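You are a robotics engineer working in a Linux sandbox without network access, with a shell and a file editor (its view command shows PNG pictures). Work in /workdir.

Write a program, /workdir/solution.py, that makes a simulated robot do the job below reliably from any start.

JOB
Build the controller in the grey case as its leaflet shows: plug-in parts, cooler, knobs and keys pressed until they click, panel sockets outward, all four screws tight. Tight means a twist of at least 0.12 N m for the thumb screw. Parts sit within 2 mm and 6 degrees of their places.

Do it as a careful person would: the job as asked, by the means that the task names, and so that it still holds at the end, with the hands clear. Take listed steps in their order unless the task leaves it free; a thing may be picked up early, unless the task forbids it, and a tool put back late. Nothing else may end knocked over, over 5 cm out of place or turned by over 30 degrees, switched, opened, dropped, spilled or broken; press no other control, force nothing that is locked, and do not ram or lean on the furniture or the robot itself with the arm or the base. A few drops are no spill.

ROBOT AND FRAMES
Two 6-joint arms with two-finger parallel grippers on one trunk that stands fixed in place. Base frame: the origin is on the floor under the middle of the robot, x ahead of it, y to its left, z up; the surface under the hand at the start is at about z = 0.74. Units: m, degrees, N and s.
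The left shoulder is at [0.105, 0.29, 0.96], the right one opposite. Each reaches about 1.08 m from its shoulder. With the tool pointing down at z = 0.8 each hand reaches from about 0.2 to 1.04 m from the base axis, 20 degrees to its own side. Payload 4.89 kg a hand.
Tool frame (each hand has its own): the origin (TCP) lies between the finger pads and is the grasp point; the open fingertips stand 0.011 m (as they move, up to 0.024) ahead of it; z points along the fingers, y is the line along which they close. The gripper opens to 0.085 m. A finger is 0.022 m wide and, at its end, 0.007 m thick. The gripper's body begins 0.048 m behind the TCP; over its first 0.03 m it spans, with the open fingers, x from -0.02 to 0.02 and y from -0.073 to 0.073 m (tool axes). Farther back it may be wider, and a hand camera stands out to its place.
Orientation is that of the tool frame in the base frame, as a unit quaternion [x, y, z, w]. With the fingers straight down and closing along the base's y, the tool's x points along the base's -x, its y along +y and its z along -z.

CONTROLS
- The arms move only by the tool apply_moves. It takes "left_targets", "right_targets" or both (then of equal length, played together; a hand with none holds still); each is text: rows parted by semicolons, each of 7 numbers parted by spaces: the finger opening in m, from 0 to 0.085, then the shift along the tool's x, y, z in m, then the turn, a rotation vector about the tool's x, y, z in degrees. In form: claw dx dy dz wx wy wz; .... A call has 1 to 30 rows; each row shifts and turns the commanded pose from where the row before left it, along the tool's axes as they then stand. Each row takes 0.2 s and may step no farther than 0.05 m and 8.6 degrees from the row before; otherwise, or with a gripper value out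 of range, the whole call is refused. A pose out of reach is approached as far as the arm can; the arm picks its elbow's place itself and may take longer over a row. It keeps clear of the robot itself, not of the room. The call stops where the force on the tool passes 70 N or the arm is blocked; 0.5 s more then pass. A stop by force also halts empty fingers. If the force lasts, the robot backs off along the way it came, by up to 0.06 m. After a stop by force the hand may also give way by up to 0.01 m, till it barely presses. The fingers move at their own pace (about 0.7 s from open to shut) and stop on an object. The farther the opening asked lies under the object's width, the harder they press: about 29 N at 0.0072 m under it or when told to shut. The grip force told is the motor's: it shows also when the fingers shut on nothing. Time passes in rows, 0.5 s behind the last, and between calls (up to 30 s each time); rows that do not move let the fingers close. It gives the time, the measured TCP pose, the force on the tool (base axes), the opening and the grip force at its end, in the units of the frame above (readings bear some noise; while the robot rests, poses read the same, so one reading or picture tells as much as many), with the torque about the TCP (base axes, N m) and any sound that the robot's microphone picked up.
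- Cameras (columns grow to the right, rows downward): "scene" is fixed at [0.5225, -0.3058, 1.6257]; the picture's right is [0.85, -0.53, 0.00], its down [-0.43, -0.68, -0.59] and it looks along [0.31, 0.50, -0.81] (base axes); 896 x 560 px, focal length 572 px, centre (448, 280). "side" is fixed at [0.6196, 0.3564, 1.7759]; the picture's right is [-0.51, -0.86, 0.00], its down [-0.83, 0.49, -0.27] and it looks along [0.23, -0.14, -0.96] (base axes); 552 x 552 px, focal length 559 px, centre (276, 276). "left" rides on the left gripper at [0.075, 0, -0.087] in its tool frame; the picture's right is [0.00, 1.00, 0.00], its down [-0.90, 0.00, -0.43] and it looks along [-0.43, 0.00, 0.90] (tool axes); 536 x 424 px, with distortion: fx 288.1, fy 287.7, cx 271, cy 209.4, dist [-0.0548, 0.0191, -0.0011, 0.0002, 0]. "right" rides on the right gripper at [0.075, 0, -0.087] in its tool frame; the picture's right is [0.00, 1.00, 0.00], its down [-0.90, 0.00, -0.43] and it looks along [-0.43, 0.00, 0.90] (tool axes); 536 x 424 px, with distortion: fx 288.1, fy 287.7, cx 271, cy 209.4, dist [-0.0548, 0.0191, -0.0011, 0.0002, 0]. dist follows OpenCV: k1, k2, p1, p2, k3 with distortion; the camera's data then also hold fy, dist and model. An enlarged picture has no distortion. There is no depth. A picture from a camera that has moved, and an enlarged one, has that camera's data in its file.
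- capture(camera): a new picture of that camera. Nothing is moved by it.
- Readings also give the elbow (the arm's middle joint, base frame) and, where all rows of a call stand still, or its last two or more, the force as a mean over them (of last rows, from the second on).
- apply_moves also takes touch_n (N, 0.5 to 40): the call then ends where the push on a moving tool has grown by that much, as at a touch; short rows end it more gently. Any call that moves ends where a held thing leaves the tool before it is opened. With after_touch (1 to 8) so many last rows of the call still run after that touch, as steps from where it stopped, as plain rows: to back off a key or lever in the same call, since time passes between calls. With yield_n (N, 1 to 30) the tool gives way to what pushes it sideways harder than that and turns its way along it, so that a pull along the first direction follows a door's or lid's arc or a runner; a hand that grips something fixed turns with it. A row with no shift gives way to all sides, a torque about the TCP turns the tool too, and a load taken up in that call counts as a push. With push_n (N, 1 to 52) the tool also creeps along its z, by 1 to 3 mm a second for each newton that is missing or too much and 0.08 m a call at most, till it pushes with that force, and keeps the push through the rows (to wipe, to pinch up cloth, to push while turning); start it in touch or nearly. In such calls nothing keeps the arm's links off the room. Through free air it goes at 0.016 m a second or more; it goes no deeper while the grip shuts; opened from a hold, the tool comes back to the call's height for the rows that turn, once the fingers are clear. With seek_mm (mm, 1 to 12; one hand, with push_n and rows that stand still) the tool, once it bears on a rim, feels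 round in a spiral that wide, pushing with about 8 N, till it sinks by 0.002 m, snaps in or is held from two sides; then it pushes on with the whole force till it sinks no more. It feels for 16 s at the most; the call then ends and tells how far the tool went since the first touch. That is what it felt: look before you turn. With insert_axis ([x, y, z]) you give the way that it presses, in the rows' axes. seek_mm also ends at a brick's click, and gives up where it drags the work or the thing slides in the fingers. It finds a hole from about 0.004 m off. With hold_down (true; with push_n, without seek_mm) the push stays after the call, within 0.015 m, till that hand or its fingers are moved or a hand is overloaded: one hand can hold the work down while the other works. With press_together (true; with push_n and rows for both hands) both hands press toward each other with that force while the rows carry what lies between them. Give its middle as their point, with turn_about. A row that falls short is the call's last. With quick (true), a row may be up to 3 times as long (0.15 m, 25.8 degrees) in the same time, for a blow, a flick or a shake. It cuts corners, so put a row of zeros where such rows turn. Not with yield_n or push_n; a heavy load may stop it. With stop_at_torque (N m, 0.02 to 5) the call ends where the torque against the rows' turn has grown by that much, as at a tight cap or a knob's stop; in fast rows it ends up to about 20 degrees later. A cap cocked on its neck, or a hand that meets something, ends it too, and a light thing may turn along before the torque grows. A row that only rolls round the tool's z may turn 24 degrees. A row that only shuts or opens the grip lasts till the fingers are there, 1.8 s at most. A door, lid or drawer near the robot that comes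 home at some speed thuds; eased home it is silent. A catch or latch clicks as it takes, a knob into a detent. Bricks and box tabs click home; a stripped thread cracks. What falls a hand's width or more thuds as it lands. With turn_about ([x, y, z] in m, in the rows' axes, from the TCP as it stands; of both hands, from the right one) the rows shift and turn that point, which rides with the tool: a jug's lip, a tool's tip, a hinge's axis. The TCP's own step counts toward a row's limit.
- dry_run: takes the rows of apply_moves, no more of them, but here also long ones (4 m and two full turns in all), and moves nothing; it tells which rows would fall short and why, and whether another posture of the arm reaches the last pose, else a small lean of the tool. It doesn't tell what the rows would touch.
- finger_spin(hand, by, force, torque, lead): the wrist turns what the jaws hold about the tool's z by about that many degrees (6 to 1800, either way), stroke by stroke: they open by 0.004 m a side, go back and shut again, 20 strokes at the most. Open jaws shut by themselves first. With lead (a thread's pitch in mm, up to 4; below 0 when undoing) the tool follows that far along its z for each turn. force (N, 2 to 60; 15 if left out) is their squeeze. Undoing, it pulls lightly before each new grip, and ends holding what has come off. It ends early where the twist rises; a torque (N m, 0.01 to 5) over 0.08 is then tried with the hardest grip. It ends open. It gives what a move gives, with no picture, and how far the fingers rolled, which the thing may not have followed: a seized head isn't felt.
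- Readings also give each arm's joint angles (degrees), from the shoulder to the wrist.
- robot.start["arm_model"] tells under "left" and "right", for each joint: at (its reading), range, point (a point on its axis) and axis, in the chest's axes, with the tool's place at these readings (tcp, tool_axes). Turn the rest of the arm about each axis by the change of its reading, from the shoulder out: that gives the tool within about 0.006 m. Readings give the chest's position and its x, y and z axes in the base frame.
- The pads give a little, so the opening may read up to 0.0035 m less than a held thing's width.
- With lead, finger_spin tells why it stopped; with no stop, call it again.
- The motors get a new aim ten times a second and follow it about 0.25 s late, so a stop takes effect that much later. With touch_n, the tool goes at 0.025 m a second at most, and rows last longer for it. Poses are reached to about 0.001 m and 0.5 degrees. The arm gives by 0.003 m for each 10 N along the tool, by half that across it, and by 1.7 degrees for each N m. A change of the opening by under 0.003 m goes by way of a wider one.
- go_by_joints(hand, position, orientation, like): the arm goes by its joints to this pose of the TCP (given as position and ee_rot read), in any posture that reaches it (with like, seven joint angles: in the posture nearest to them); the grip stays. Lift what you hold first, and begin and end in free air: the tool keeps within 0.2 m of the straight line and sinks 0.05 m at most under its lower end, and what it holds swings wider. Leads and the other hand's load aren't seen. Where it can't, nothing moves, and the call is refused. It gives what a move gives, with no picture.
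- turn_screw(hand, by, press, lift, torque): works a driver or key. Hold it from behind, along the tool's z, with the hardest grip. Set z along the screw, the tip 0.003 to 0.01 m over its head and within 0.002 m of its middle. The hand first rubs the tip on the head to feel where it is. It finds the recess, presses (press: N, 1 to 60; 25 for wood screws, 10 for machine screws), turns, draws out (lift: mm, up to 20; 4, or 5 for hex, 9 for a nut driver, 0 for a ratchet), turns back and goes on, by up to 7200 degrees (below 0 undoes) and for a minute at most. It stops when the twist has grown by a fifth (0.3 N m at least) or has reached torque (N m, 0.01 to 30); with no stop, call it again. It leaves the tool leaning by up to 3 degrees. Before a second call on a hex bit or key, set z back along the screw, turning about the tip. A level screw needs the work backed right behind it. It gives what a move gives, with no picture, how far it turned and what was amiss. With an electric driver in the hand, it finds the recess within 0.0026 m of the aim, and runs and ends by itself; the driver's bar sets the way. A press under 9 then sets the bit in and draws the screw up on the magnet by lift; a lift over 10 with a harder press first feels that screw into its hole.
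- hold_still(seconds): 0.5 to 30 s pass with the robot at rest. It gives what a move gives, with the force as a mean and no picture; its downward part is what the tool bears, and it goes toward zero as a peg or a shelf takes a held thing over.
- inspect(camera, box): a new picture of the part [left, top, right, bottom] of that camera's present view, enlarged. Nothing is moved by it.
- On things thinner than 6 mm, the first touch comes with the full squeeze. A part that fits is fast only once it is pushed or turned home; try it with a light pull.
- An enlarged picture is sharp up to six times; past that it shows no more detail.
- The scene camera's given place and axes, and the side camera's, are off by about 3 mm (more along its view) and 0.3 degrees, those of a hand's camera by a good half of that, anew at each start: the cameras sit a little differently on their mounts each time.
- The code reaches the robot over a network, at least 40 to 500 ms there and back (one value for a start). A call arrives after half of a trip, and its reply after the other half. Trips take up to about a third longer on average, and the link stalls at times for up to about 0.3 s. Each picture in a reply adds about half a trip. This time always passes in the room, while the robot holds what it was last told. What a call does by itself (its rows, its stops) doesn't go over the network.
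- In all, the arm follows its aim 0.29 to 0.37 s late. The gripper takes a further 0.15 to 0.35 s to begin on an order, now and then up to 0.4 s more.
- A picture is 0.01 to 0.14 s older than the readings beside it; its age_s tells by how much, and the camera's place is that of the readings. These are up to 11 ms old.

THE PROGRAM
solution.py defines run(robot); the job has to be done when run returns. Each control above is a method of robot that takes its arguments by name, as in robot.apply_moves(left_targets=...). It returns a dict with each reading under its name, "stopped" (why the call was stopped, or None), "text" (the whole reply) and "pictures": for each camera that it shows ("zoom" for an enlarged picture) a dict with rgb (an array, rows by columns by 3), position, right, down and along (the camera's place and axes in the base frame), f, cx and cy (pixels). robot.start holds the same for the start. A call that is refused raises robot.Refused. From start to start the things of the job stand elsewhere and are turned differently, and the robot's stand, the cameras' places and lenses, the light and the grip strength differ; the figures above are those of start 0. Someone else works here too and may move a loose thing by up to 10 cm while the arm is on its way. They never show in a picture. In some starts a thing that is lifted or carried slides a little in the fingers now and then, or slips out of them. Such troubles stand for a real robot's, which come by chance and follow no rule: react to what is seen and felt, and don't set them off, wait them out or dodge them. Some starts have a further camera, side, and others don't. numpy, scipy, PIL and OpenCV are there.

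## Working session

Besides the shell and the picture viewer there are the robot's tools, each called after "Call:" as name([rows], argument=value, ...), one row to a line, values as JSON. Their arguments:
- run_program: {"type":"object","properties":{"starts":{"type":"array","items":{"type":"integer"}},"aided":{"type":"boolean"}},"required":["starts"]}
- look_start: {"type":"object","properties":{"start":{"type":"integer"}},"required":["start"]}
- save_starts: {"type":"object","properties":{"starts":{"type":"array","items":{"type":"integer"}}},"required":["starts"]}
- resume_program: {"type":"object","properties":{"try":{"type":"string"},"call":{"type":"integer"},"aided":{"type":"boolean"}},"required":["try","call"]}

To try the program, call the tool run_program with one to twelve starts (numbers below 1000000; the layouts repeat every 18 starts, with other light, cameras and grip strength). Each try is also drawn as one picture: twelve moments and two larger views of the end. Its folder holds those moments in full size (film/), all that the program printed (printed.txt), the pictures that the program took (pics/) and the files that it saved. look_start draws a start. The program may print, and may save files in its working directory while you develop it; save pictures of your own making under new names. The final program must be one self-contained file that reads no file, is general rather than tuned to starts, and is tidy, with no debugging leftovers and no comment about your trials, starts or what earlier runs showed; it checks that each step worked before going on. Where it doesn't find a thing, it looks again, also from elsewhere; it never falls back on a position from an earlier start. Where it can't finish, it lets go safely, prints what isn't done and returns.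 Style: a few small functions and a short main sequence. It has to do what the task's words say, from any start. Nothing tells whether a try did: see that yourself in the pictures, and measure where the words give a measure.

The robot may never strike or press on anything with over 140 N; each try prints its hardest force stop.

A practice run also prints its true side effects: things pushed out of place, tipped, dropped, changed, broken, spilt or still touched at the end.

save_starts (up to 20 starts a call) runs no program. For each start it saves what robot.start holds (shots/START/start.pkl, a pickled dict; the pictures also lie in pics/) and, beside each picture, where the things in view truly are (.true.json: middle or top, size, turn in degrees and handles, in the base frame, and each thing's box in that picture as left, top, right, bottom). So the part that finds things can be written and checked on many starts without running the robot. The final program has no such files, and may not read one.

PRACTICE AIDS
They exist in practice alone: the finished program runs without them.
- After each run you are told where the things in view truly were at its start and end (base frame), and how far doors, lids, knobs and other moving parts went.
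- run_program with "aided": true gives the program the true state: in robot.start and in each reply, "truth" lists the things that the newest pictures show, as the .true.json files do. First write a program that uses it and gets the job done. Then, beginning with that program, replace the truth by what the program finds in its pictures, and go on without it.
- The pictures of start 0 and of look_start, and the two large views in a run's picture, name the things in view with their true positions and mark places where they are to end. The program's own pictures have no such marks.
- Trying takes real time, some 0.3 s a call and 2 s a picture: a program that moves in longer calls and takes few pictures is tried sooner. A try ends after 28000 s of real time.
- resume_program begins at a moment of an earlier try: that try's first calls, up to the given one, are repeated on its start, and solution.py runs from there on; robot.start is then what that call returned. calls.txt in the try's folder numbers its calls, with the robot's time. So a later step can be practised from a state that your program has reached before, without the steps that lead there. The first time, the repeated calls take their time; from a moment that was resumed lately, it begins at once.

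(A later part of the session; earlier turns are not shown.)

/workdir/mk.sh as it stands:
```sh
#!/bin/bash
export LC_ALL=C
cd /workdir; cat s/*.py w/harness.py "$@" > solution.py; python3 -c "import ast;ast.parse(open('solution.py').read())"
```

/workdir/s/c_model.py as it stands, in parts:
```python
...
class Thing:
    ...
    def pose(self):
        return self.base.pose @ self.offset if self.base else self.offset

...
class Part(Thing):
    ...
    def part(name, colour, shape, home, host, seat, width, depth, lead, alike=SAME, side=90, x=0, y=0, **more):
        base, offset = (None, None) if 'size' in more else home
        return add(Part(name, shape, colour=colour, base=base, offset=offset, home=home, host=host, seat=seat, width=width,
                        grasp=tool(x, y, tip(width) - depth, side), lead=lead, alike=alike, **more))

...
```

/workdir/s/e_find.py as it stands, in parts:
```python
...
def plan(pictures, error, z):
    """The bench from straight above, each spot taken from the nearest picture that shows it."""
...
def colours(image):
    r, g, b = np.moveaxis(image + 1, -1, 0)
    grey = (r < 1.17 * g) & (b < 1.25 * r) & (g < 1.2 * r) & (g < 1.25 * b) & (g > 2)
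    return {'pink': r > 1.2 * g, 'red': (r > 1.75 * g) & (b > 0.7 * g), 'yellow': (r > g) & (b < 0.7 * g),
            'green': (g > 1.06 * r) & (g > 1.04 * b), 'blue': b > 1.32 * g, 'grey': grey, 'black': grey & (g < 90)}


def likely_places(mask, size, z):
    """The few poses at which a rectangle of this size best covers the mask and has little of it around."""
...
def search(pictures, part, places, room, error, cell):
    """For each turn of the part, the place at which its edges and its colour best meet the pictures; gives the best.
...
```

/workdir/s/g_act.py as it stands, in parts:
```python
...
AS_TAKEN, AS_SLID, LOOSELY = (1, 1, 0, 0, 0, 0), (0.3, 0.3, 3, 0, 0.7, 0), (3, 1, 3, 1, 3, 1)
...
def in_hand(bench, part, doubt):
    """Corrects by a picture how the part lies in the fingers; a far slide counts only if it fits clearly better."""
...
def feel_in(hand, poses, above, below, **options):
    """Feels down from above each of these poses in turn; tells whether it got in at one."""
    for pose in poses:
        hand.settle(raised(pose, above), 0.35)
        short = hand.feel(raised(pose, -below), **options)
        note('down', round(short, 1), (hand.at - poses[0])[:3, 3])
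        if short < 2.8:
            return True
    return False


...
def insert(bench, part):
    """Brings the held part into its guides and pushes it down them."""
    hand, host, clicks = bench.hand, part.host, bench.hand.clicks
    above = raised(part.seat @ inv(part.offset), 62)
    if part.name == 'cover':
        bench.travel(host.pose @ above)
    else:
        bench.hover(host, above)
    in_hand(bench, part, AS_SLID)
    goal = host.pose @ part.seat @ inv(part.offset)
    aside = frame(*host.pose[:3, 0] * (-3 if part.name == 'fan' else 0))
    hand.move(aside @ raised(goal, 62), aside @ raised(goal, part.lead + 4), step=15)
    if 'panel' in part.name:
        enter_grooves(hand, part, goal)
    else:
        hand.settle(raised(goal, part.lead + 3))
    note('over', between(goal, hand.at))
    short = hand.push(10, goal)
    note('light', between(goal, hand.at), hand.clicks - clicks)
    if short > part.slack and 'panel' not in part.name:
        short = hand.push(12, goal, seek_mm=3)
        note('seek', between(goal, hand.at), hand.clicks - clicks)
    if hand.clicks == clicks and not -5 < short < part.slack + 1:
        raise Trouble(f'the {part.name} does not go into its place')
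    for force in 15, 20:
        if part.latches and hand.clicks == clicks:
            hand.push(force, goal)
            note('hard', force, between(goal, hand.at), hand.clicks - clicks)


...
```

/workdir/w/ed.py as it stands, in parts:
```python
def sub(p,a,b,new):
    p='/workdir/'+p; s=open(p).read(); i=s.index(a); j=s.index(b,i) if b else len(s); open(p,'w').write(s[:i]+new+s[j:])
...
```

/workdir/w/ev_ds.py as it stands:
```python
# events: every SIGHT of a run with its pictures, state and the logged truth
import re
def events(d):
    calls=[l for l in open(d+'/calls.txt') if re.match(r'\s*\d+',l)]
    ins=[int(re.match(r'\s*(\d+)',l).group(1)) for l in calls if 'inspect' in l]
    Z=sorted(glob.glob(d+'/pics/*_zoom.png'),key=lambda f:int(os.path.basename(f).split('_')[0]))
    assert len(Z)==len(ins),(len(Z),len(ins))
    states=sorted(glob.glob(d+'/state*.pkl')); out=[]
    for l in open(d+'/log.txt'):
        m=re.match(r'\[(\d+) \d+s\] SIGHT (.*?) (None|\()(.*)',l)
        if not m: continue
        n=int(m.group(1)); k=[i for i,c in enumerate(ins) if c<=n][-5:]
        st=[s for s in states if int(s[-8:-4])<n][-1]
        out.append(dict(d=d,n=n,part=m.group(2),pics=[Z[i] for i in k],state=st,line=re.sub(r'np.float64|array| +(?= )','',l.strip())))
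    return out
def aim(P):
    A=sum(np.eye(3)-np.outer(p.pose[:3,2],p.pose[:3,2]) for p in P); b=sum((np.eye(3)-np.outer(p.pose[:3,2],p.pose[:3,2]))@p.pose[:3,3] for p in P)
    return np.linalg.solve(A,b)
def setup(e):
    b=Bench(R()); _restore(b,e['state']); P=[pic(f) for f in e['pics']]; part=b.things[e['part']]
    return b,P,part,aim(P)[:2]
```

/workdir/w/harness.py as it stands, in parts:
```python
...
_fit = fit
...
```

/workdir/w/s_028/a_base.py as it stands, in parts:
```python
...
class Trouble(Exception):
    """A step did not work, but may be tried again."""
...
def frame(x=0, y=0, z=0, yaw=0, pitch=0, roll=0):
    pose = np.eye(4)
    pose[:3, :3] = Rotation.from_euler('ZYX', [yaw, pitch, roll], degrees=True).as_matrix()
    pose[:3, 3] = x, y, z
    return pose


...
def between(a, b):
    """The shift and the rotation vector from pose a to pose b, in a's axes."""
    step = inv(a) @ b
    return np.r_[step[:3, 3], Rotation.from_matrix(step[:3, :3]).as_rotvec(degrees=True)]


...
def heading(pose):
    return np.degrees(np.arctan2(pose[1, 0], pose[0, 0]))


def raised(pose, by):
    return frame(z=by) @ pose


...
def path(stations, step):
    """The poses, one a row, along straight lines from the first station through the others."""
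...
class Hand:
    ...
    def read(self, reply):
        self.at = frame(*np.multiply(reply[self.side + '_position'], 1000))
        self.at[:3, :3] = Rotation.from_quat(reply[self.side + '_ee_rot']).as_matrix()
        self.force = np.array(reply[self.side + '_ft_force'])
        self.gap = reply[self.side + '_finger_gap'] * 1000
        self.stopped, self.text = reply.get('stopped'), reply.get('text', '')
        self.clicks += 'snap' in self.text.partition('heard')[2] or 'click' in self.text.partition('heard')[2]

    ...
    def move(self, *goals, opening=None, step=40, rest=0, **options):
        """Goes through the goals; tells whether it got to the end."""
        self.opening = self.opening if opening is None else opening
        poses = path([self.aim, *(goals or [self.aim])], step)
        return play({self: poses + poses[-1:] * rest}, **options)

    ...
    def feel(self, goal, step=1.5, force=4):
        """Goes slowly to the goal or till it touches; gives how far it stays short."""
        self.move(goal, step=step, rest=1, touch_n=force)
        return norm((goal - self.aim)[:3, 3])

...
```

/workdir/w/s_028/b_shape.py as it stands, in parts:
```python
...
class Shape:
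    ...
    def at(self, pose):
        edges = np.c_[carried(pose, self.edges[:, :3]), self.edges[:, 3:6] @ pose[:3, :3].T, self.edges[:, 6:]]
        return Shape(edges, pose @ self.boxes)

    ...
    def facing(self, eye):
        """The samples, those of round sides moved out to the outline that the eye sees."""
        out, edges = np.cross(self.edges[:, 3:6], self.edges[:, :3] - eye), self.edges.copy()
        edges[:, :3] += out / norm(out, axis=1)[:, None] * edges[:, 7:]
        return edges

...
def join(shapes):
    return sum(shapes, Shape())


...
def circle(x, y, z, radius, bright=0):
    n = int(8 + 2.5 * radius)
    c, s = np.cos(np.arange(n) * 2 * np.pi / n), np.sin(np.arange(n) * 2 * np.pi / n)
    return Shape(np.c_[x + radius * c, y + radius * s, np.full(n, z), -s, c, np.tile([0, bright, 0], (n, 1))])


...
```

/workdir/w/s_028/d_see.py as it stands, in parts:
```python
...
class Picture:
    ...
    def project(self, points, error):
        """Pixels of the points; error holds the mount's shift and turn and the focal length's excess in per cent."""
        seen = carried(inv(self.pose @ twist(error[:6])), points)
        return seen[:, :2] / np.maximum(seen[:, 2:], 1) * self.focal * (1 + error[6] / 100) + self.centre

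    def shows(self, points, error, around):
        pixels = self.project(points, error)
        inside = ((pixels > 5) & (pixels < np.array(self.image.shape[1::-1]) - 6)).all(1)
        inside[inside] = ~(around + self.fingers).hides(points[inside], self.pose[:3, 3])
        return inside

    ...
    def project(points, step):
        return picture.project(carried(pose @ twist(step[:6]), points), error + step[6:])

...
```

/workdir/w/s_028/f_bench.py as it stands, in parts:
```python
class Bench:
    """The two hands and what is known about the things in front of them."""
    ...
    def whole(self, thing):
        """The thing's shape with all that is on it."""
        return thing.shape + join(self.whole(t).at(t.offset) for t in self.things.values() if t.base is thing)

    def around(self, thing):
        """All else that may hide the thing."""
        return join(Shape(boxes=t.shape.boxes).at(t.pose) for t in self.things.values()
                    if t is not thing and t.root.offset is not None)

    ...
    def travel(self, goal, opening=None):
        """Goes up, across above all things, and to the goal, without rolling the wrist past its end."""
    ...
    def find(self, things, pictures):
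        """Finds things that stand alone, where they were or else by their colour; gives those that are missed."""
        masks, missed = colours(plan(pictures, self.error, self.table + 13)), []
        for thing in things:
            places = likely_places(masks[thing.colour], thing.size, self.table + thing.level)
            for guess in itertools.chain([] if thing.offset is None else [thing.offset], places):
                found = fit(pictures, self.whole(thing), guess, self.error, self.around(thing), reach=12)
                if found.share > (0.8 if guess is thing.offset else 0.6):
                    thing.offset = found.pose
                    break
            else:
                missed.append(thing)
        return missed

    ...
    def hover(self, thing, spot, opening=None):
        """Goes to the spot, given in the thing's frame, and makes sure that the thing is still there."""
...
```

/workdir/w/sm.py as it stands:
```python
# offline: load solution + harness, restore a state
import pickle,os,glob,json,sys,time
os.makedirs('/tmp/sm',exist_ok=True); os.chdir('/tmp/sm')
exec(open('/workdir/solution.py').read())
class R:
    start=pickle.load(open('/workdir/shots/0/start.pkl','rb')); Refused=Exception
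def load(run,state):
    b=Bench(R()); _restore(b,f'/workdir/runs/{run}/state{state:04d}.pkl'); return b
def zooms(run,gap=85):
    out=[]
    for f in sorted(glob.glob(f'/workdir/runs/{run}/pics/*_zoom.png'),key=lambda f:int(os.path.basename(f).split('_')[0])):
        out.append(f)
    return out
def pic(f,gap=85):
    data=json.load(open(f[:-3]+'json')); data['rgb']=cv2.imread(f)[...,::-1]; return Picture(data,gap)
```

```bash
cd /workdir && sed -i 's/if short < 2.8:/if short < 3.5:/' s/g_act.py && ./mk.sh w/t14.py && cat > /tmp/fd.py <<'E'
exec(open('/workdir/w/sm.py').read())
def note(*a): pass
fit=_fit
for d in sorted(glob.glob('/workdir/runs/02[078]*')+glob.glob('/workdir/runs/019*'))[int(sys.argv[1])::2]:
    Z=zooms(os.path.basename(d))[:3]; P=[pic(f) for f in Z]; b=Bench(R()); things=[t for t in b.things.values() if t.size]
    masks=colours(plan(P,b.error,b.table+13)); out=[]
    for thing in things:
        for i,guess in enumerate(likely_places(masks[thing.colour], thing.size, b.table + thing.level)):
            f=fit(P,b.whole(thing),guess,b.error,b.around(thing),reach=12)
            if f.share>0.6: thing.offset=f.pose; break
        out.append(f'{i}:{f.share:.2f}')
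    print(d[-11:],*out,flush=True)
E
(python3 /tmp/fd.py 0 > /tmp/fd0.txt 2>&1 & python3 /tmp/fd.py 1 > /tmp/fd1.txt 2>&1; wait); sort /tmp/fd?.txt | cut -c10- | paste - - | cut -c1-120
```

```text
19 1:0.84 0:0.78 0:0.86 0:0.84 0:0.98	21 1:0.77 0:0.73 0:0.76 0:0.75 0:0.91
23 0:0.89 0:0.81 0:0.87 0:0.84 1:0.95	25 1:0.83 0:0.74 0:0.86 0:0.83 0:0.97
26 0:0.87 0:0.76 0:0.86 0:0.86 1:0.97	27 0:0.87 0:0.78 0:0.84 0:0.83 1:0.98
28 1:0.82 0:0.72 0:0.81 0:0.82 0:0.95	29 0:0.84 0:0.77 0:0.83 0:0.82 1:0.96
30 0:0.85 0:0.74 0:0.84 0:0.86 1:0.95	31 0:0.81 0:0.78 0:0.82 0:0.84 1:0.95
33 1:0.72 0:0.76 0:0.78 0:0.72 0:0.89	35 1:0.75 0:0.75 0:0.81 0:0.77 0:0.89
36 0:0.86 0:0.82 0:0.88 0:0.87 1:0.98	37 1:0.85 0:0.78 0:0.85 0:0.85 0:0.97
38 1:0.64 2:0.31 0:0.70 0:0.65 0:0.67	39 1:0.74 0:0.72 0:0.76 0:0.72 0:0.78
41 0:0.86 0:0.71 0:0.84 0:0.84 1:0.93	44 0:0.70 0:0.64 0:0.77 0:0.63 1:0.90
47 0:0.80 0:0.73 0:0.81 0:0.82 1:0.95	51 1:0.86 0:0.73 0:0.77 0:0.81 0:0.95
52 0:0.83 0:0.76 0:0.83 0:0.87 1:0.96	53 1:0.88 0:0.78 0:0.86 0:0.86 0:0.97
54 1:0.86 0:0.75 0:0.82 0:0.80 0:0.96	55 1:0.83 0:0.81 0:0.81 0:0.86 0:0.93
56 1:0.86 0:0.77 0:0.83 0:0.76 0:0.93	57 1:0.73 0:0.77 0:0.75 0:0.82 0:0.85
58 0:0.85 0:0.71 0:0.82 0:0.88 1:0.96	59 0:0.86 0:0.74 0:0.81 0:0.82 1:0.90
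60 0:0.67 0:0.63 0:0.76 0:0.71 1:0.86	61 0:0.90 0:0.78 0:0.85 0:0.87 1:0.98
62 0:0.80 0:0.76 0:0.78 0:0.85 1:0.85	63 0:0.82 0:0.67 0:0.86 0:0.80 1:0.99
64 0:0.80 0:0.67 0:0.78 0:0.73 1:0.88	65 0:0.77 0:0.71 0:0.78 0:0.83 1:0.91
66 0:0.70 0:0.72 0:0.78 0:0.70 1:0.82	67 0:0.83 0:0.71 0:0.81 0:0.81 1:0.95
68 0:0.87 0:0.81 0:0.85 0:0.87 1:0.99	69 1:0.66 0:0.65 0:0.75 0:0.69 0:0.70
70 1:0.86 0:0.79 0:0.87 0:0.84 0:0.93	71 1:0.84 0:0.72 0:0.82 0:0.80 0:0.94
```

```bash
cd /workdir && grep "fit find" runs/020_start38/log.txt | head -12 | cut -c1-120; grep -h "fit find" runs/021_start38/log.txt | head -12 | cut -c1-120; cat > /tmp/fd.py <<'E'
exec(open('/workdir/w/sm.py').read())
def note(*a): pass
fit=_fit
for d in ['020_start38','020_start44','027_start60','028_start69','028_start66','019_start33','027_start52','028_start64'][int(sys.argv[1])::2]:
    Z=zooms(d)[:3]; P=[pic(f) for f in Z]
    for spans in (5,3,3,3),(7,5,5,5):
      b=Bench(R()); things=[t for t in b.things.values() if t.size]
      masks=colours(plan(P,b.error,b.table+13)); out=[]
      for thing in things:
        F=[fit(P,b.whole(thing),guess,b.error,b.around(thing),reach=12,spans=spans) for guess in likely_places(masks[thing.colour], thing.size, b.table + thing.level)]
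        thing.offset=max(F,key=lambda f:f.share).pose
        out.append('/'.join(f'{f.share:.2f}' for f in F))
      print(d[-11:],spans[1],*out,flush=True)
E
(python3 /tmp/fd.py 0 > /tmp/fd0.txt 2>&1 & python3 /tmp/fd.py 1 > /tmp/fd1.txt 2>&1; wait); sort /tmp/fd?.txt | cut -c10- | cut -c1-120
```

```text
[7 9s]   fit find [-16.08  -3.17   0.     0.     0.     2.  ] 0.26 
[7 9s]   fit find [-4.58  2.93  0.    0.    0.    1.52] 0.62 
[7 9s]   fit find [-1.67  1.76  0.    0.    0.    0.7 ] 0.58 
[7 9s]   fit find [-17.91  -3.71   0.     0.     0.    -4.36] 0.30 
[7 9s]   fit find [24.22  0.33  0.    0.    0.    1.89] 0.30 
[7 9s]   fit find [ 0.73  0.92  0.    0.    0.   -0.84] 0.81 
[7 9s]   fit find [-1.91  1.39  0.    0.    0.    0.02] 0.65 
[7 9s]   fit find [ 1.68 -1.13  0.    0.    0.    2.05] 0.67 
[13 21s]   fit find [-2.55  4.69  0.    0.    0.    0.64] 0.60 
[246 329s]   fit find [ 6.24 10.25  0.    0.    0.    4.28] 0.06 
[246 329s]   fit find [-1.28 -3.25  0.    0.    0.   -4.06] 0.61 
[260 347s]   fit find [ 2.07 -4.15  0.    0.    0.    0.51] 0.10 
[7 11s]   fit find [-15.23  -3.04   0.     0.     0.     1.99] 0.29 
[7 11s]   fit find [-7.62  2.77  0.    0.    0.   -1.44] 0.64 
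[7 11s]   fit find [-1.74  1.76  0.    0.    0.    0.65] 0.58 
[7 11s]   fit find [-23.3   16.79   0.     0.     0.   -22.11] 0.26 
[7 11s]   fit find [-25.19 -21.84   0.     0.     0.    21.72] 0.29 
[7 11s]   fit find [ 0.75  0.81  0.    0.    0.   -0.88] 0.81 
[7 11s]   fit find [-1.93  1.52  0.    0.    0.   -0.03] 0.65 
[7 11s]   fit find [ 1.55 -1.18  0.    0.    0.    2.03] 0.68 
[13 25s]   fit find [-2.82  4.58  0.    0.    0.    0.74] 0.61 
33 3 0.20/0.72/0.07 0.76/0.36/0.41 0.78/0.33/0.37 0.72/0.24/0.22 0.89/0.23/0.15
33 5 0.30/0.91/0.09 0.85/0.48/0.50 0.86/0.39/0.52 0.89/0.30/0.30 0.95/0.22/0.16
38 3 0.26/0.64/0.15 0.58/0.27/0.31 0.70/0.29/0.34 0.65/0.23/0.15 0.67/0.17/0.09
38 5 0.34/0.82/0.21 0.79/0.36/0.43 0.83/0.36/0.43 0.87/0.35/0.21 0.92/0.26/0.13
44 3 0.70/0.24/0.14 0.64/0.32/0.33 0.77/0.27/0.44 0.63/0.25/0.22 0.20/0.90/0.20
44 5 0.82/0.34/0.22 0.78/0.43/0.44 0.84/0.38/0.52 0.78/0.35/0.31 0.22/0.94/0.30
52 3 0.83/0.27/0.14 0.76/0.36/0.36 0.83/0.29/0.42 0.87/0.26/0.17 0.18/0.96/0.18
52 5 0.88/0.36/0.20 0.83/0.47/0.46 0.86/0.36/0.49 0.92/0.35/0.22 0.26/0.98/0.23
60 3 0.67/0.25/0.07 0.63/0.32/0.32 0.76/0.27/0.34 0.71/0.23/0.15 0.16/0.86/0.10
60 5 0.78/0.35/0.10 0.80/0.43/0.43 0.88/0.34/0.46 0.91/0.31/0.21 0.20/0.96/0.14
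64 3 0.80/0.23/0.06 0.67/0.36/0.29 0.78/0.30/0.40 0.73/0.20/0.20 0.18/0.88/0.10
64 5 0.88/0.34/0.07 0.81/0.46/0.42 0.84/0.39/0.48 0.83/0.28/0.30 0.25/0.98/0.12
66 3 0.70/0.30/0.07 0.72/0.35/0.41 0.78/0.25/0.36 0.70/0.23/0.20 0.20/0.82/0.14
66 5 0.85/0.32/0.08 0.83/0.43/0.49 0.88/0.38/0.46 0.83/0.33/0.29 0.23/0.96/0.14
69 3 0.21/0.66/0.08 0.65/0.37/0.33 0.75/0.33/0.45 0.69/0.28/0.27 0.70/0.23/0.15
69 5 0.31/0.80/0.11 0.81/0.45/0.42 0.85/0.49/0.57 0.80/0.33/0.33 0.91/0.23/0.17
```

```bash
cd /workdir && cat > /tmp/e.py <<'E'
exec(open('/workdir/w/ed.py').read())
sub('s/f_bench.py',"            places = likely_places(","        return missed",'''            guesses = [*likely_places(masks[thing.colour], thing.size, self.table + thing.level), thing.offset]
            found = max((fit(pictures, self.whole(thing), guess, self.error, self.around(thing), reach=12, spans=(7, 5, 5, 5))
                         for guess in guesses if guess is not None), key=lambda found: found.share)
            if found.share > 0.66:
                thing.offset = found.pose
            else:
                missed.append(thing)
''')
E
python3 /tmp/e.py; ./mk.sh w/t14.py; python3 - <<'E'
import re,glob,collections
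S=collections.defaultdict(list)
for f in sorted(glob.glob('/workdir/runs/02[178]*/log.txt')):
    cur='';k=0
    for l in open(f):
        m=re.search(r'\] == (\w+) ?(.*)',l)
        if m: cur=m.group(1)[:5]+' '+re.sub(r' \d|left |right ','',m.group(2));k=0
        m=re.search(r'fit (sees|calibrate) \[.*?\] ([\d.]+)',l)
        if m:
            if k<2: S[cur+f' {k}'+m.group(1)[0]].append((float(m.group(2)),f[-16:-8]))
            k+=1
for k,v in sorted(S.items()):
    v=sorted(v); 
    if len(v)>8: print(f'{k:24}',len(v),' '.join(f'{a:.2f}({b[-2:]})' for a,b in v if 0.35<a<0.68)[:150], '| med',v[len(v)//2][0],'lost',sum(a<=0.35 for a,b in v))
E
```

```text
 0c                      30  | med 0.95 lost 0
 1s                      20  | med 0.9 lost 0
bring  0s                142  | med 1.0 lost 0
bring  1s                120 0.55(59) 0.56(54) 0.56(54) 0.56(59) 0.56(60) 0.57(59) 0.58(54) 0.58(60) 0.58(60) 0.58(64) 0.59(56) 0.59(56) 0.59(59) 0.59(60) 0.59(67) 0.60(56) 0.61(5 | med 0.71 lost 0
pick_ battery 0s         29  | med 1.0 lost 0
pick_ battery 1s         20  | med 0.88 lost 0
pick_ black panel 0s     9 0.48(65) 0.48(65) | med 0.91 lost 0
pick_ blue card 0s       21  | med 1.0 lost 0
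pick_ blue card 1s       20  | med 0.79 lost 0
pick_ board 0s           21  | med 0.96 lost 0
pick_ cooler 0s          22  | med 1.0 lost 0
pick_ cooler 1s          20  | med 0.92 lost 0
pick_ cover 0s           21  | med 0.94 lost 0
pick_ cover 1s           20  | med 0.96 lost 0
pick_ fan 0s             31 0.50(64) 0.52(64) | med 1.0 lost 0
pick_ fan 1s             20 0.51(60) 0.57(59) 0.60(54) 0.60(62) 0.62(52) 0.63(53) 0.63(58) 0.64(55) 0.64(61) 0.65(56) 0.66(57) | med 0.66 lost 0
pick_ green key 0s       15  | med 1.0 lost 0
pick_ green key 1s       13 0.64(60) | med 0.8 lost 1
pick_ power brick 0s     23  | med 1.0 lost 0
pick_ power brick 1s     20  | med 0.96 lost 0
pick_ red card 0s        20  | med 1.0 lost 0
pick_ red card 1s        20  | med 0.92 lost 0
pick_ red key 0s         27  | med 1.0 lost 0
pick_ red key 1s         15  | med 0.82 lost 0
pick_ relay 0s           28  | med 0.98 lost 0
pick_ relay 1s           20  | med 0.96 lost 0
pick_ screw 0s           16  | med 0.92 lost 0
place battery 0s         20 0.66(60) | med 0.85 lost 0
place battery 1s         13  | med 1.0 lost 0
place black panel 0s     21 0.61(65) 0.64(65) | med 0.96 lost 0
place black panel 1s     19  | med 0.97 lost 0
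place blue card 0s       20 0.57(60) 0.63(64) 0.67(54) | med 0.77 lost 0
place blue panel 0s      19  | med 0.98 lost 0
place blue panel 1s      19  | med 0.96 lost 0
place board 0s           20 0.66(61) | med 0.87 lost 0
place cooler 0s          20  | med 0.8 lost 0
place cooler 1s          20  | med 0.95 lost 0
place fan 0s             24  | med 0.96 lost 0
place green key 0s       13  | med 0.88 lost 0
place green key 1s       13  | med 1.0 lost 0
place knob 0s            27  | med 0.89 lost 0
place power brick 0s     20  | med 0.85 lost 0
place red card 0s        20 0.66(60) | med 0.79 lost 0
place red key 0s         15  | med 0.88 lost 0
place relay 0s           20  | med 0.83 lost 0
place screw 0s           54  | med 0.85 lost 0
```

```bash
cd /workdir && W=200 w/lg 028_start64 396 421 | grep -v "  e \[" | cut -c1-200; grep -h "\] top\|\] light\|\] seek\|\] over" runs/02[78]*/log.txt | wc -l; python3 - <<'E'
import re,glob
for f in sorted(glob.glob('/workdir/runs/02[78]*/log.txt')):
    cur='';out=[]
    for l in open(f):
        m=re.search(r'\] == (\w+) ?(.*)',l)
        if m: cur=m.group(1)+' '+m.group(2)
        m=re.search(r'\] (light|seek|top) \[(.*?)\]',l)
        if m and cur=='place fan': out.append(m.group(1)[0]+'%.1f'%float(m.group(2).split()[2]))
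    print(f[-16:-8],*out,end=' | ')
E
```

```text
[396 753s] . 15 [684.3 90. 854.4] f [0.5 0.1 0. ] g 39.8/42
[396 753s] e [-1.75 1.42 -3.21 0.08 -0. -0.49] 15
[397 753s] fit sees [-0.08 -0.45 0. 0. 0. -0.13] 0.90 
[398 753s] fit <genexpr> [0.22 0.07 -0.4 -0. 1.26 -0. ] 0.78 
[398 753s] fit <genexpr> [0.23 0.07 -0.41 -0. 1.26 0. ] 0.80 
[399 755s] . 4 [684.1 94.1 830.1] f [-9.8 7.7 42.2] g 39.8/42
[399 755s] e [-0.92 1.91 -22.28 -0.17 -1.09 0.03] 4
[400 756s] . 1 [684.9 93.4 829.6] f [-6.9 13.8 44.1] g 39.8/42
[400 756s] e [1.39 2.71 -22.12 -0.41 -0.52 -0.13] 1
[401 757s] . 1 [685.2 92.5 829.1] f [-4.1 11.7 46.4] g 39.8/42
[401 757s] e [0.48 3.02 -23.01 -0.57 -0.68 -0.13] 1
[402 758s] . 1 [684.9 93. 819.5] f [-0.5 14.8 42.1] g 39.8/41
[402 758s] e [1.17 2.72 -12.02 -0.33 -0.28 -0.13] 1
[403 758s] . 1 [683.5 95.2 806.9] f [-1.6 13. 27.5] g 39.8/42
[403 758s] e [3.56 1.3 -0.86 -0.33 0.37 -0.13] 1
[404 760s] . 1 [682.8 94.5 806.4] f [1.2 17.5 22.2] g 39.8/42
[404 760s] e [2.89 0.61 1.05 -1.3 1.35 -0.45] 1
[405 760s] . 1 [682.6 94.5 806.4] f [0.6 20.2 24.9] g 39.8/42
[405 760s] e [2.87 0.41 -0.34 -1.22 1.27 -0.29] 1
[406 761s] . 1 [682.5 93.2 807. ] f [1.3 22.7 25.7] g 39.8/42
[406 761s] e [1.58 0.31 0.48 -0.49 0.53 -0.46] 1
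[407 762s] . 1 [682.4 93.1 806.9] f [-2.6 22.1 28.2] g 39.8/42
[407 762s] e [1.46 0.21 -0.82 -0.49 0.53 -0.46] 1
[408 763s] . 1 [682.2 92.2 807.1] f [-0.9 21. 25.3] g 39.8/42
[408 763s] e [0.58 0.02 0.4 -0.17 0.21 -0.13] 1
[409 764s] . 1 [682.2 92.2 807.1] f [-2.9 19.7 25.8] g 39.8/42
[409 764s] e [0.55 0.02 -1. -0.25 0.13 -0.13] 1
[410 765s] . 1 [682.3 92.1 807.1] f [-1.8 21.4 22.8] g 39.8/42
[410 765s] e [0.48 0.12 0.4 -0.01 0.05 -0.3 ] 1
[411 766s] . 1 [682.4 92. 807.2] f [-1.3 21. 24.5] g 39.8/42
[411 766s] e [0.35 0.22 -1.1 0.24 0.13 -0.14] 1
[411 766s] over [0.04 0.22 -18.4 0.24 0.13 -0.14]
[412 769s] . 10 {'push_n': 10} [681.3 89.1 808. ] f [-0.2 12. 8.1] g 39.8/42
[413 771s] . 8 {'push_n': 1} [680.3 87.5 810. ] f [0.4 4.6 1.8] g 39.8/42
[413 771s] light [-4.52 -1.86 -21.12 1.78 -0.93 0.42] 0
[414 777s] . 10 {'push_n': 12, 'seek_mm': 3} [679.5 89.9 786.7] f [-0.6 0.1 1.7] g 39.8/42 the left tool went since the first touch: [-0.0011, 0.0022, -0.0235] stopped in row 10 (left hand): it sank a
[414 777s] seek [-1.71 -2.67 2.14 3.08 -2.56 0.89] 0
[415 778s] . 1 [678.6 89.5 786.1] f [-2.6 -0.8 -0.3] g 47.6/0
[415 778s] e [-0.38 -0.86 0.67 -0.01 -0. -0.16] 1
[416 779s] . 2 [681.8 91.4 819.9] f [-0.5 0.5 0.7] g 47.6/0
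[416 779s] e [-0.57 -1.16 1.55 0.16 -0.16 0.19] 2
[417 781s] . 1 [682. 91.5 820.4] f [-0.1 -0.6 -0.3] g 0.0/33
[417 781s] e [-0.47 -0.96 1.05 0.16 -0.16 0.19] 1
[418 784s] . 10 {'push_n': 8} [682.3 92. 795.6] f [-2.4 0.9 9.3] g 0.0/34
[419 786s] . 8 {'push_n': 1} [682.4 92. 795.7] f [-0.1 0.1 2.8] g 0.0/33
[419 786s] top [0.04 -0.56 13.75 0.16 -0.16 0.19]
[420 787s] . 3 [682.6 92.6 845.5] f [-0.5 -0.4 0.7] g 0.0/33
[420 787s] e [0.6 0.2 0.2 -0. -0. -0. ] 3
[420 787s] TROUBLE the fan does not sit right
[421 788s] . 2 [682.7 92.6 845.6] f [-0.6 0.1 -0.7] g 0.0/33 R [399.9 -500.4 1049. ] [0.3 0.2 0.1]
834
_start52 l-0.5 t-0.2 | _start53 l-0.4 t-0.5 | _start54 l-0.3 t-0.1 | _start55 l-0.3 t-1.3 | _start56 l-6.4 s-6.2 l-6.6 s-5.9 l-0.8 t-1.2 | _start57 l-0.4 t-0.0 | _start58 l-0.8 t-0.9 | _start59 l-0.7 t-0.8 | _start60 l-0.7 t-0.8 | _start61 l-14.4 s-0.5 t-0.2 | _start62 l-0.6 t-0.2 | _start63 l-16.9 s-17.0 l-16.4 s-0.8 t-0.6 | _start64 l-21.1 s2.1 t13.8 l-0.7 t-0.6 | _start65 l-1.0 t0.2 | _start66 l-0.7 t-0.4 | _start67 l-0.4 t-0.5 | _start68 l-1.1 t-0.7 | _start69 l-1.1 t-0.2 | _start70 l-1.0 t-1.1 | _start71 l0.0 t-0.0 | 
```

```bash
cd /workdir && W=200 w/lg 028_start64 384 396 | grep -v "  e \[" | cut -c1-160; ls runs/028_start64/fit039*; python3 - <<'E'
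import cv2,numpy as np,glob,re,os
d='runs/028_start64'
calls=[l for l in open(d+'/calls.txt') if re.match(r'\s*\d+',l)]
ins=[int(re.match(r'\s*(\d+)',l).group(1)) for l in calls if 'inspect' in l]
Z=sorted(glob.glob(d+'/pics/*_zoom.png'),key=lambda f:int(os.path.basename(f).split('_')[0]))
ims=[cv2.imread(Z[i]) for i,n in enumerate(ins) if 392<=n<=398]
ims+= [cv2.imread(f) for f in sorted(glob.glob(d+'/fit039[7]*'))]
ims=[cv2.resize(i,(536,424)) for i in ims]
cv2.imwrite('w/a.png',np.hstack(ims))
E
```

```text
[384 736s] . 2 [792.2 425.1 1128.6] f [0.6 0. -0.9] g 85.4/0
[384 736s] e [0.1 2.2 1.25 0. -0.16 -0.32] 2
[385 736s] == pick_up fan
[386 740s] . 11 [944.6 399.2 842.4] f [0.3 0.4 0.2] g 47.2/0
[386 740s] e [0.31 1.3 0.55 -0.17 0.16 -0.07] 11
[387 740s] fit sees [0.95 -0.13 0. 0. 0. -0.18] 1.00 
[388 740s] fit sees [-0.12 0.31 0. 0. 0. -0.29] 0.93 
[389 742s] . 1 [945. 397.7 813.2] f [0.4 0.7 0.7] g 47.2/0
[389 742s] e [-0.17 1.51 -0.25 -0. 0.16 -0.22] 1
[390 742s] . 1 [944.6 398.8 812.4] f [-0.1 0.3 0.8] g 47.2/0
[390 742s] e [0.95 1.16 0.25 0.07 0.25 -0.05] 1
[391 743s] . 1 [944.1 398. 810.9] f [0.1 -0.7 -1. ] g 47.2/0
[391 743s] e [0.18 0.62 0.35 0.07 0.25 -0.05] 1
[392 745s] . 2 {'touch_n': 4} [943. 398.5 788. ] f [-0.3 -0.2 0.8] g 47.2/0
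[392 745s] e [0.73 -0.45 -0.05 0.07 0.25 -0.05] 2
[393 747s] . 1 [943.1 398.3 787.2] f [-0.9 -0.2 -0.2] g 39.8/42
[393 747s] e [0.53 -0.36 0.75 0.07 0.25 -0.05] 1
[393 747s] grasp [0.53 -0.36 0.75 0.07 0.25 -0.05] 39.800000000000004
[394 747s] fit <genexpr> [0.64 0.71 0. -0. -0. 0. ] 0.73 
[394 747s] fit <genexpr> [0.64 0.24 -0. -0. -0. 0. ] 0.42 
[395 749s] . 3 [941.7 397.6 803. ] f [0.9 -0.1 -0.6] g 39.8/42
[395 749s] e [-0.1 -1.79 -0.05 0.07 0.25 -0.05] 3
[395 749s] == place fan
[396 753s] . 15 [684.3 90. 854.4] f [0.5 0.1 0. ] g 39.8/42
[396 753s] e [-1.75 1.42 -3.21 0.08 -0. -0.49] 15
runs/028_start64/fit0394_<genexpr>.jpg
runs/028_start64/fit0397_sees.jpg
runs/028_start64/fit0398_<genexpr>.jpg
```

View /workdir/w/a.png

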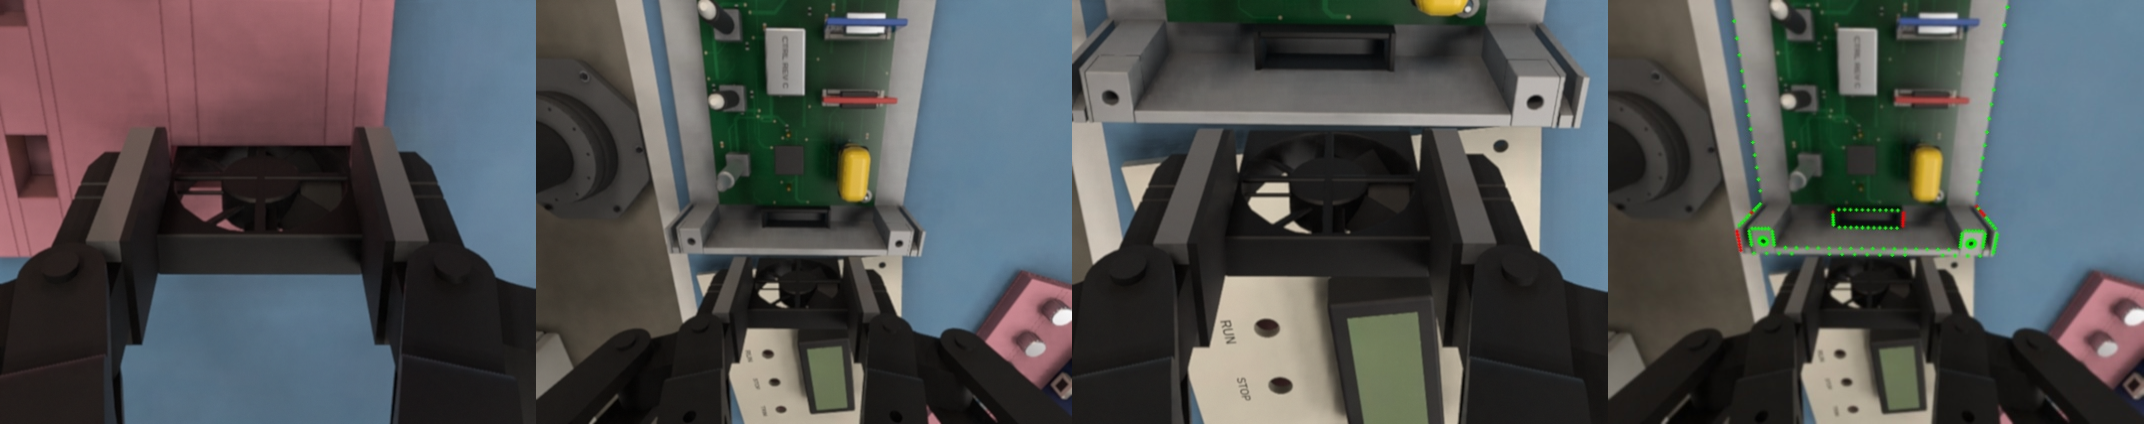

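```bash
cd /workdir && cat > /tmp/h.py <<'E'
exec(open('/workdir/w/sm.py').read()); exec(open('/workdir/w/ev_ds.py').read())
def note(*a): pass
d='/workdir/runs/028_start64'
calls=[l for l in open(d+'/calls.txt') if re.match(r'\s*\d+',l)]
ins=[int(re.match(r'\s*(\d+)',l).group(1)) for l in calls if 'inspect' in l]
Z=zooms('028_start64'); b=load('028_start64',395); part=b.things['fan']; ims=[]
for n in 394,398:
  p=pic(Z[ins.index(n)],39.8); shape=part.shape.at(part.offset)
  for doubt,reach in (AS_SLID,30),((0.3,0.3,3,0,3,0),30),((2,0.3,3,0,5,0),30):
    f=_fit([p],shape,p.tool,b.error,doubt=doubt,reach=reach,spans=(10,7,5,3,3)); print(n,doubt,between(p.tool,f.pose).round(2),round(f.share,2),f.count)
    im=np.clip(p.image[...,::-1]*2,0,255).astype(np.uint8).copy(); S=shape.at(f.pose); E=S.facing(p.pose[:3,3]); E=E[p.shows(E[:,:3],b.error,S)]
    for u in p.project(E[:,:3],b.error): cv2.circle(im,(int(u[0]*8),int(u[1]*8)),9,(0,255,0),-1,cv2.LINE_AA,3)
    ims.append(cv2.resize(im[90:310,110:420],None,fx=2,fy=2))
cv2.imwrite('/workdir/w/a.png',np.vstack([np.hstack(ims[:3]),np.hstack(ims[3:])]))
E
python3 /tmp/h.py
```

```text
394 (0.3, 0.3, 3, 0, 0.7, 0) [ 0.28  0.04 -0.22  0.   -0.3   0.  ] 0.73 49
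394 (0.3, 0.3, 3, 0, 3, 0) [ 0.12 -0.2   2.28 -0.   -8.3  -0.  ] 0.61 49
394 (2, 0.3, 3, 0, 5, 0) [ 1.11 -0.02  1.36 -0.   -8.78 -0.  ] 0.65 49
398 (0.3, 0.3, 3, 0, 0.7, 0) [ 0.23  0.07 -0.41 -0.    1.26  0.  ] 0.8 49
398 (0.3, 0.3, 3, 0, 3, 0) [ 0.15  0.07 -0.34 -0.    1.41  0.  ] 0.8 49
398 (2, 0.3, 3, 0, 5, 0) [ 1.24  0.28 -1.51 -0.    0.9  -0.  ] 0.85 48
```

View /workdir/w/a.png

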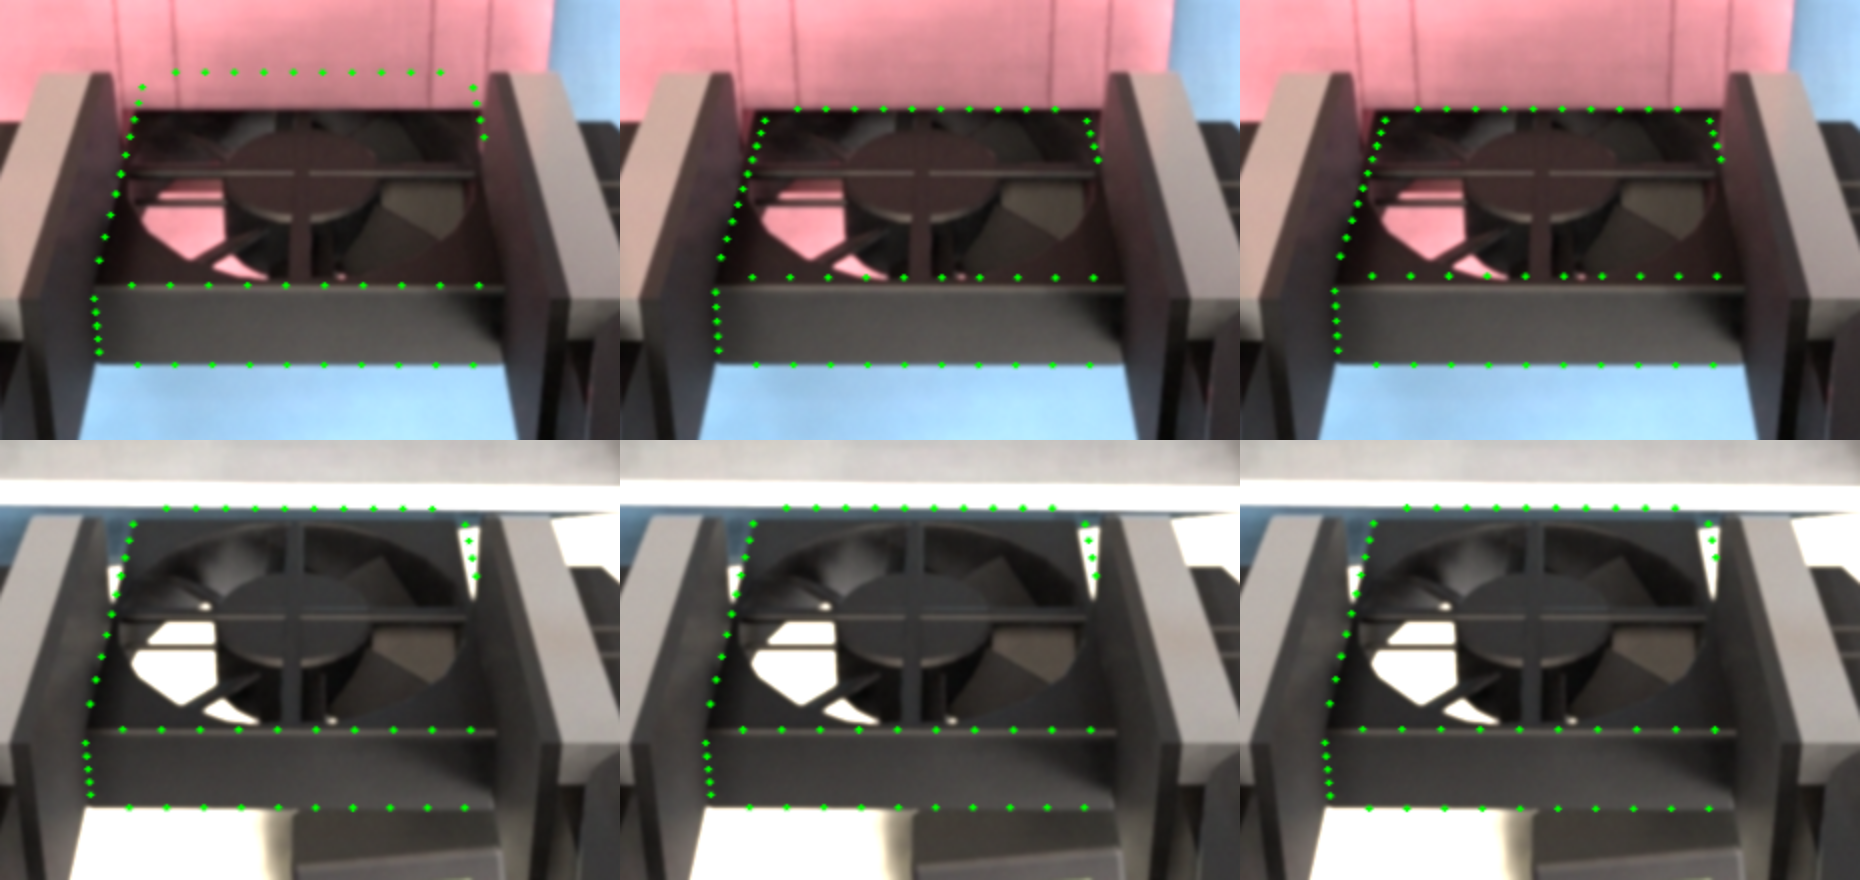

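```bash
cd /workdir && cat > /tmp/h.py <<'E'
exec(open('/workdir/w/sm.py').read())
for st in sorted(glob.glob('/workdir/runs/028_start64/state0[345]*.pkl')):
    n=int(st[-8:-4]); b=load('028_start64',n); c=b.things['case']; f=b.things['fan']
    if 370<n<580: print(n,c.pose[:3,3].round(1),round(heading(c.pose),1),'seat',(c.pose@f.seat)[:3,3].round(1),getattr(f.base,'name',getattr(f.base,'side',None)),f.offset[:3,3].round(1),round(b.table,1))
E
python3 /tmp/h.py; W=200 w/lg 028_start64 421 441 | grep "fit\|SIGHT" | cut -c1-130;  W=200 w/lg 028_start64 570 592 | grep -v "  e \[" | cut -c1-130 | tail -22
```

```text
379 [683.8 174.1 739.8] -90.2 seat [683.6  83.6 784.8] parts pad [48.  61.7 30. ] 739.8
385 [683.8 174.1 739.8] -90.2 seat [683.6  83.6 784.8] parts pad [48.  61.7 30. ] 739.8
395 [683.8 174.1 739.8] -90.2 seat [683.6  83.6 784.8] left [-8.2  0.7  4.3] 739.8
422 [683.4 174.2 739.8] -90.3 seat [682.9  83.7 784.8] None [679.9  81.8 783.1] 739.8
448 [683.4 174.2 739.8] -90.3 seat [682.9  83.7 784.8] None [677.9  70.9 764.7] 739.8
481 [683.4 169.6 739.8] -90.7 seat [682.2  79.2 784.8] None [680.2 109.9 767.6] 739.8
508 [682.9 165.8 739.8] -90.7 seat [681.8  75.3 784.8] None [680.2 109.9 767.7] 739.8
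535 [682.9 165.7 739.8] -90.7 seat [681.7  75.2 784.8] left [10.5  0.2 30.4] 739.8
545 [682.9 165.7 739.8] -90.7 seat [681.7  75.2 784.8] None [645.9 513.5 740.4] 739.8
571 [683.1 165.8 739.8] -90.7 seat [682.   75.4 784.8] left [-8.3  0.4  5.7] 739.8
[428 798s] fit find [9.1 -0.39 0. 0. 0. 0.25] 0.73 
[428 798s] fit find [-25.11 -15.04 0. 0. 0. -10.71] 0.23 
[428 798s] fit find [-14.36 -8.41 0. 0. 0. -11.51] 0.25 
[428 798s] fit find [2.47 1.77 0. 0. 0. -0.93] 0.27 
[428 798s] fit find [-0.5 -0.16 0. 0. 0. -0.15] 0.81 
[428 798s] fit find [-0.26 0.48 0. 0. 0. 0.13] 0.75 
[428 798s] fit find [1.62 1.92 0. 0. 0. 1.33] 0.80 
[438 820s] SIGHT fan (0.78, 486, array([679.31, 90.69, 766.27]), 95) ('case fan', np.float64(0.5), 85)
[440 834s] fit sees [4.96 -1.23 0. 0. 0. 0.12] 0.50 
[580 1165s] . 10 {'push_n': 10} [681.5 83.9 791.7] f [0.4 0.5 8.3] g 40.2/42
[581 1168s] . 8 {'push_n': 1} [681.5 83.9 791.8] f [-0.9 -1. 2.4] g 40.2/42
[581 1168s] light [0.36 -0.22 -0.74 -0.4 -0.04 0.27] 0
[582 1169s] . 1 [681.7 83.9 790.6] f [0.3 -0.6 0. ] g 47.6/0
[582 1169s] e [-0.02 0.19 1.2 -0. 0. 0. ] 1
[583 1170s] . 2 [680.6 82.1 820.9] f [0.6 -0.5 0.5] g 47.6/0
[583 1170s] e [-1.31 -1.38 0.55 0.17 0.49 -0.21] 2
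[584 1172s] . 1 [680.6 82.1 820.8] f [-0.5 -0.4 -0.4] g 0.0/34
[584 1172s] e [-1.31 -1.38 0.65 0.17 0.49 -0.21] 1
[585 1175s] . 10 {'push_n': 8} [680.8 81.9 809.9] f [-2.7 1.6 8.6] g 0.0/32
[586 1177s] . 10 {'push_n': 8} [680.8 81.9 809.9] f [-2.6 1.7 8. ] g 0.0/32
[587 1180s] . 8 {'push_n': 1} [680.8 81.8 810. ] f [0.3 -0.7 0.8] g 0.0/34
[587 1180s] top [-1.61 -1.18 -0.55 0.17 0.49 -0.21]
[588 1181s] . 3 [680.4 83.9 859.5] f [0.4 -0.1 -1. ] g 0.0/34
[588 1181s] e [2.09 -0.42 0.52 0. 0. 0. ] 3
[588 1181s] == build_in cooler
[589 1184s] . 11 [789.9 127.4 1131.8] f [0. 0.2 -0.2] g 84.8/0
[589 1184s] e [2.4 -0.1 -1.95 -0.16 -0. 0. ] 11
[590 1185s] . 2 [789.9 127.5 1131.8] f [0.5 -0.3 0.1] g 84.8/0
[590 1185s] e [2.5 -0.1 -1.95 -0.16 -0. 0. ] 2
[592 1188s] . 11 [791. 426.8 1127.4] f [-0.4 0.1 -0.1] g 84.8/0
[592 1188s] e [1.8 1. 2.45 -0.08 -0.24 0.08] 11
```

```bash
cd /workdir && cat > /tmp/e.py <<'E'
exec(open('/workdir/w/ed.py').read())
sub('s/g_act.py',"    above = raised(part.seat @ inv(part.offset), 62)","    if 'panel' in part.name:\n        enter",'''    clear_of_walls = frame(x=-5 if part.name == 'fan' else 0) @ part.seat
    above = raised(clear_of_walls @ inv(part.offset), 62)
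    if part.name == 'cover':
        bench.travel(host.pose @ above)
    else:
        bench.hover(host, above)
    in_hand(bench, part, AS_SLID)
    goal, way_down = (host.pose @ pose @ inv(part.offset) for pose in (part.seat, clear_of_walls))
    hand.move(raised(way_down, 62))
    if hand.feel(raised(way_down, part.lead + 4), 15, 8) > 6:
        raise Trouble(f'the {part.name} met something over its place')
''')
E
python3 /tmp/e.py; ./mk.sh w/t14.py; cat > /tmp/ov.py <<'E'
exec(open('/workdir/w/sm.py').read()); exec(open('/workdir/w/ev_ds.py').read())
def note(*a): pass
fit=_fit
for d in sorted(glob.glob('/workdir/runs/027*'))[int(sys.argv[1])::2]:
    calls=[l for l in open(d+'/calls.txt') if re.match(r'\s*\d+',l)]
    ins=[int(re.match(r'\s*(\d+)',l).group(1)) for l in calls if 'inspect' in l]
    Z=zooms(os.path.basename(d)); out=[]
    for name in 'battery','fan','black panel','blue panel','cover','screw 1','green key':
        n=[int(l[1:].split()[0]) for l in open(d+'/log.txt') if l.strip().endswith('== build_in '+name)][0]
        k=[i for i,c in enumerate(ins) if c>n][:2]; P=[pic(Z[i]) for i in k]; b=load(os.path.basename(d),n)
        masks=colours(plan(P,b.error,b.table+13)); s=''
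        for thing in [b.things[x] for x in ('case','parts pad','panel pad')]:
            G=list(likely_places(masks[thing.colour], thing.size, b.table + thing.level))
            g=min(G,key=lambda g:norm((g-thing.pose)[:2,3])); f=fit(P,b.whole(thing),g,b.error,b.around(thing),reach=12,spans=(7,5,5,5))
            ok=norm((f.pose-thing.pose)[:2,3])<4 and f.share>0.66
            s+='.' if ok else f'[{thing.name[:5]} {norm((g-thing.pose)[:2,3]):.0f} {f.share:.2f}]'
        out.append(s)
    print(d[-2:],*out,flush=True)
E
(python3 /tmp/ov.py 0 > /tmp/fd0.txt 2>&1 & python3 /tmp/ov.py 1 > /tmp/fd1.txt 2>&1; wait); sort /tmp/fd?.txt | cut -c1-220
```

```text
52 [case 110 0.30].. [case 110 0.39].. [case 110 0.30].. [case 110 0.35].. [case 284 0.34].. ... ...
53 [case 116 0.32].. [case 263 0.43].. [case 112 0.36].. [case 117 0.37].. [case 263 0.37].. ... ...
54 [case 291 0.37].. [case 290 0.29].. [case 291 0.33].. [case 111 0.35].. [case 291 0.36].. ... ...
55 [case 112 0.32].. [case 112 0.39].. [case 112 0.31].. [case 112 0.36].. [case 243 0.36].. ... ...
56 [case 111 0.36].. [case 112 0.42].. [case 107 0.36].. [case 112 0.37].. [case 112 0.37].. ... ...
57 [case 110 0.37].. [case 110 0.40].. [case 110 0.40].. [case 110 0.42].. [case 109 0.41].. ... ...
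58 [case 109 0.32].. [case 110 0.29].. [case 110 0.36].. [case 110 0.35].. [case 115 0.28].. ... ...
59 [case 116 0.24].. [case 112 0.25].. [case 111 0.27].. [case 111 0.33].. [case 272 0.29].. ... ...
60 [case 111 0.33].. [case 113 0.31].. [case 112 0.30].. [case 112 0.32].. [case 117 0.35].. ... ...
61 [case 115 0.37].. [case 115 0.39].. [case 115 0.39].. [case 115 0.39].. [case 115 0.33].. ... ...
62 [case 112 0.37].. [case 112 0.43].. [case 112 0.35].. [case 112 0.37].. [case 264 0.33].. ... ...
63 [case 108 0.36].. [case 108 0.36].. [case 109 0.36].. [case 109 0.34].. [case 267 0.30].. ... ...
```

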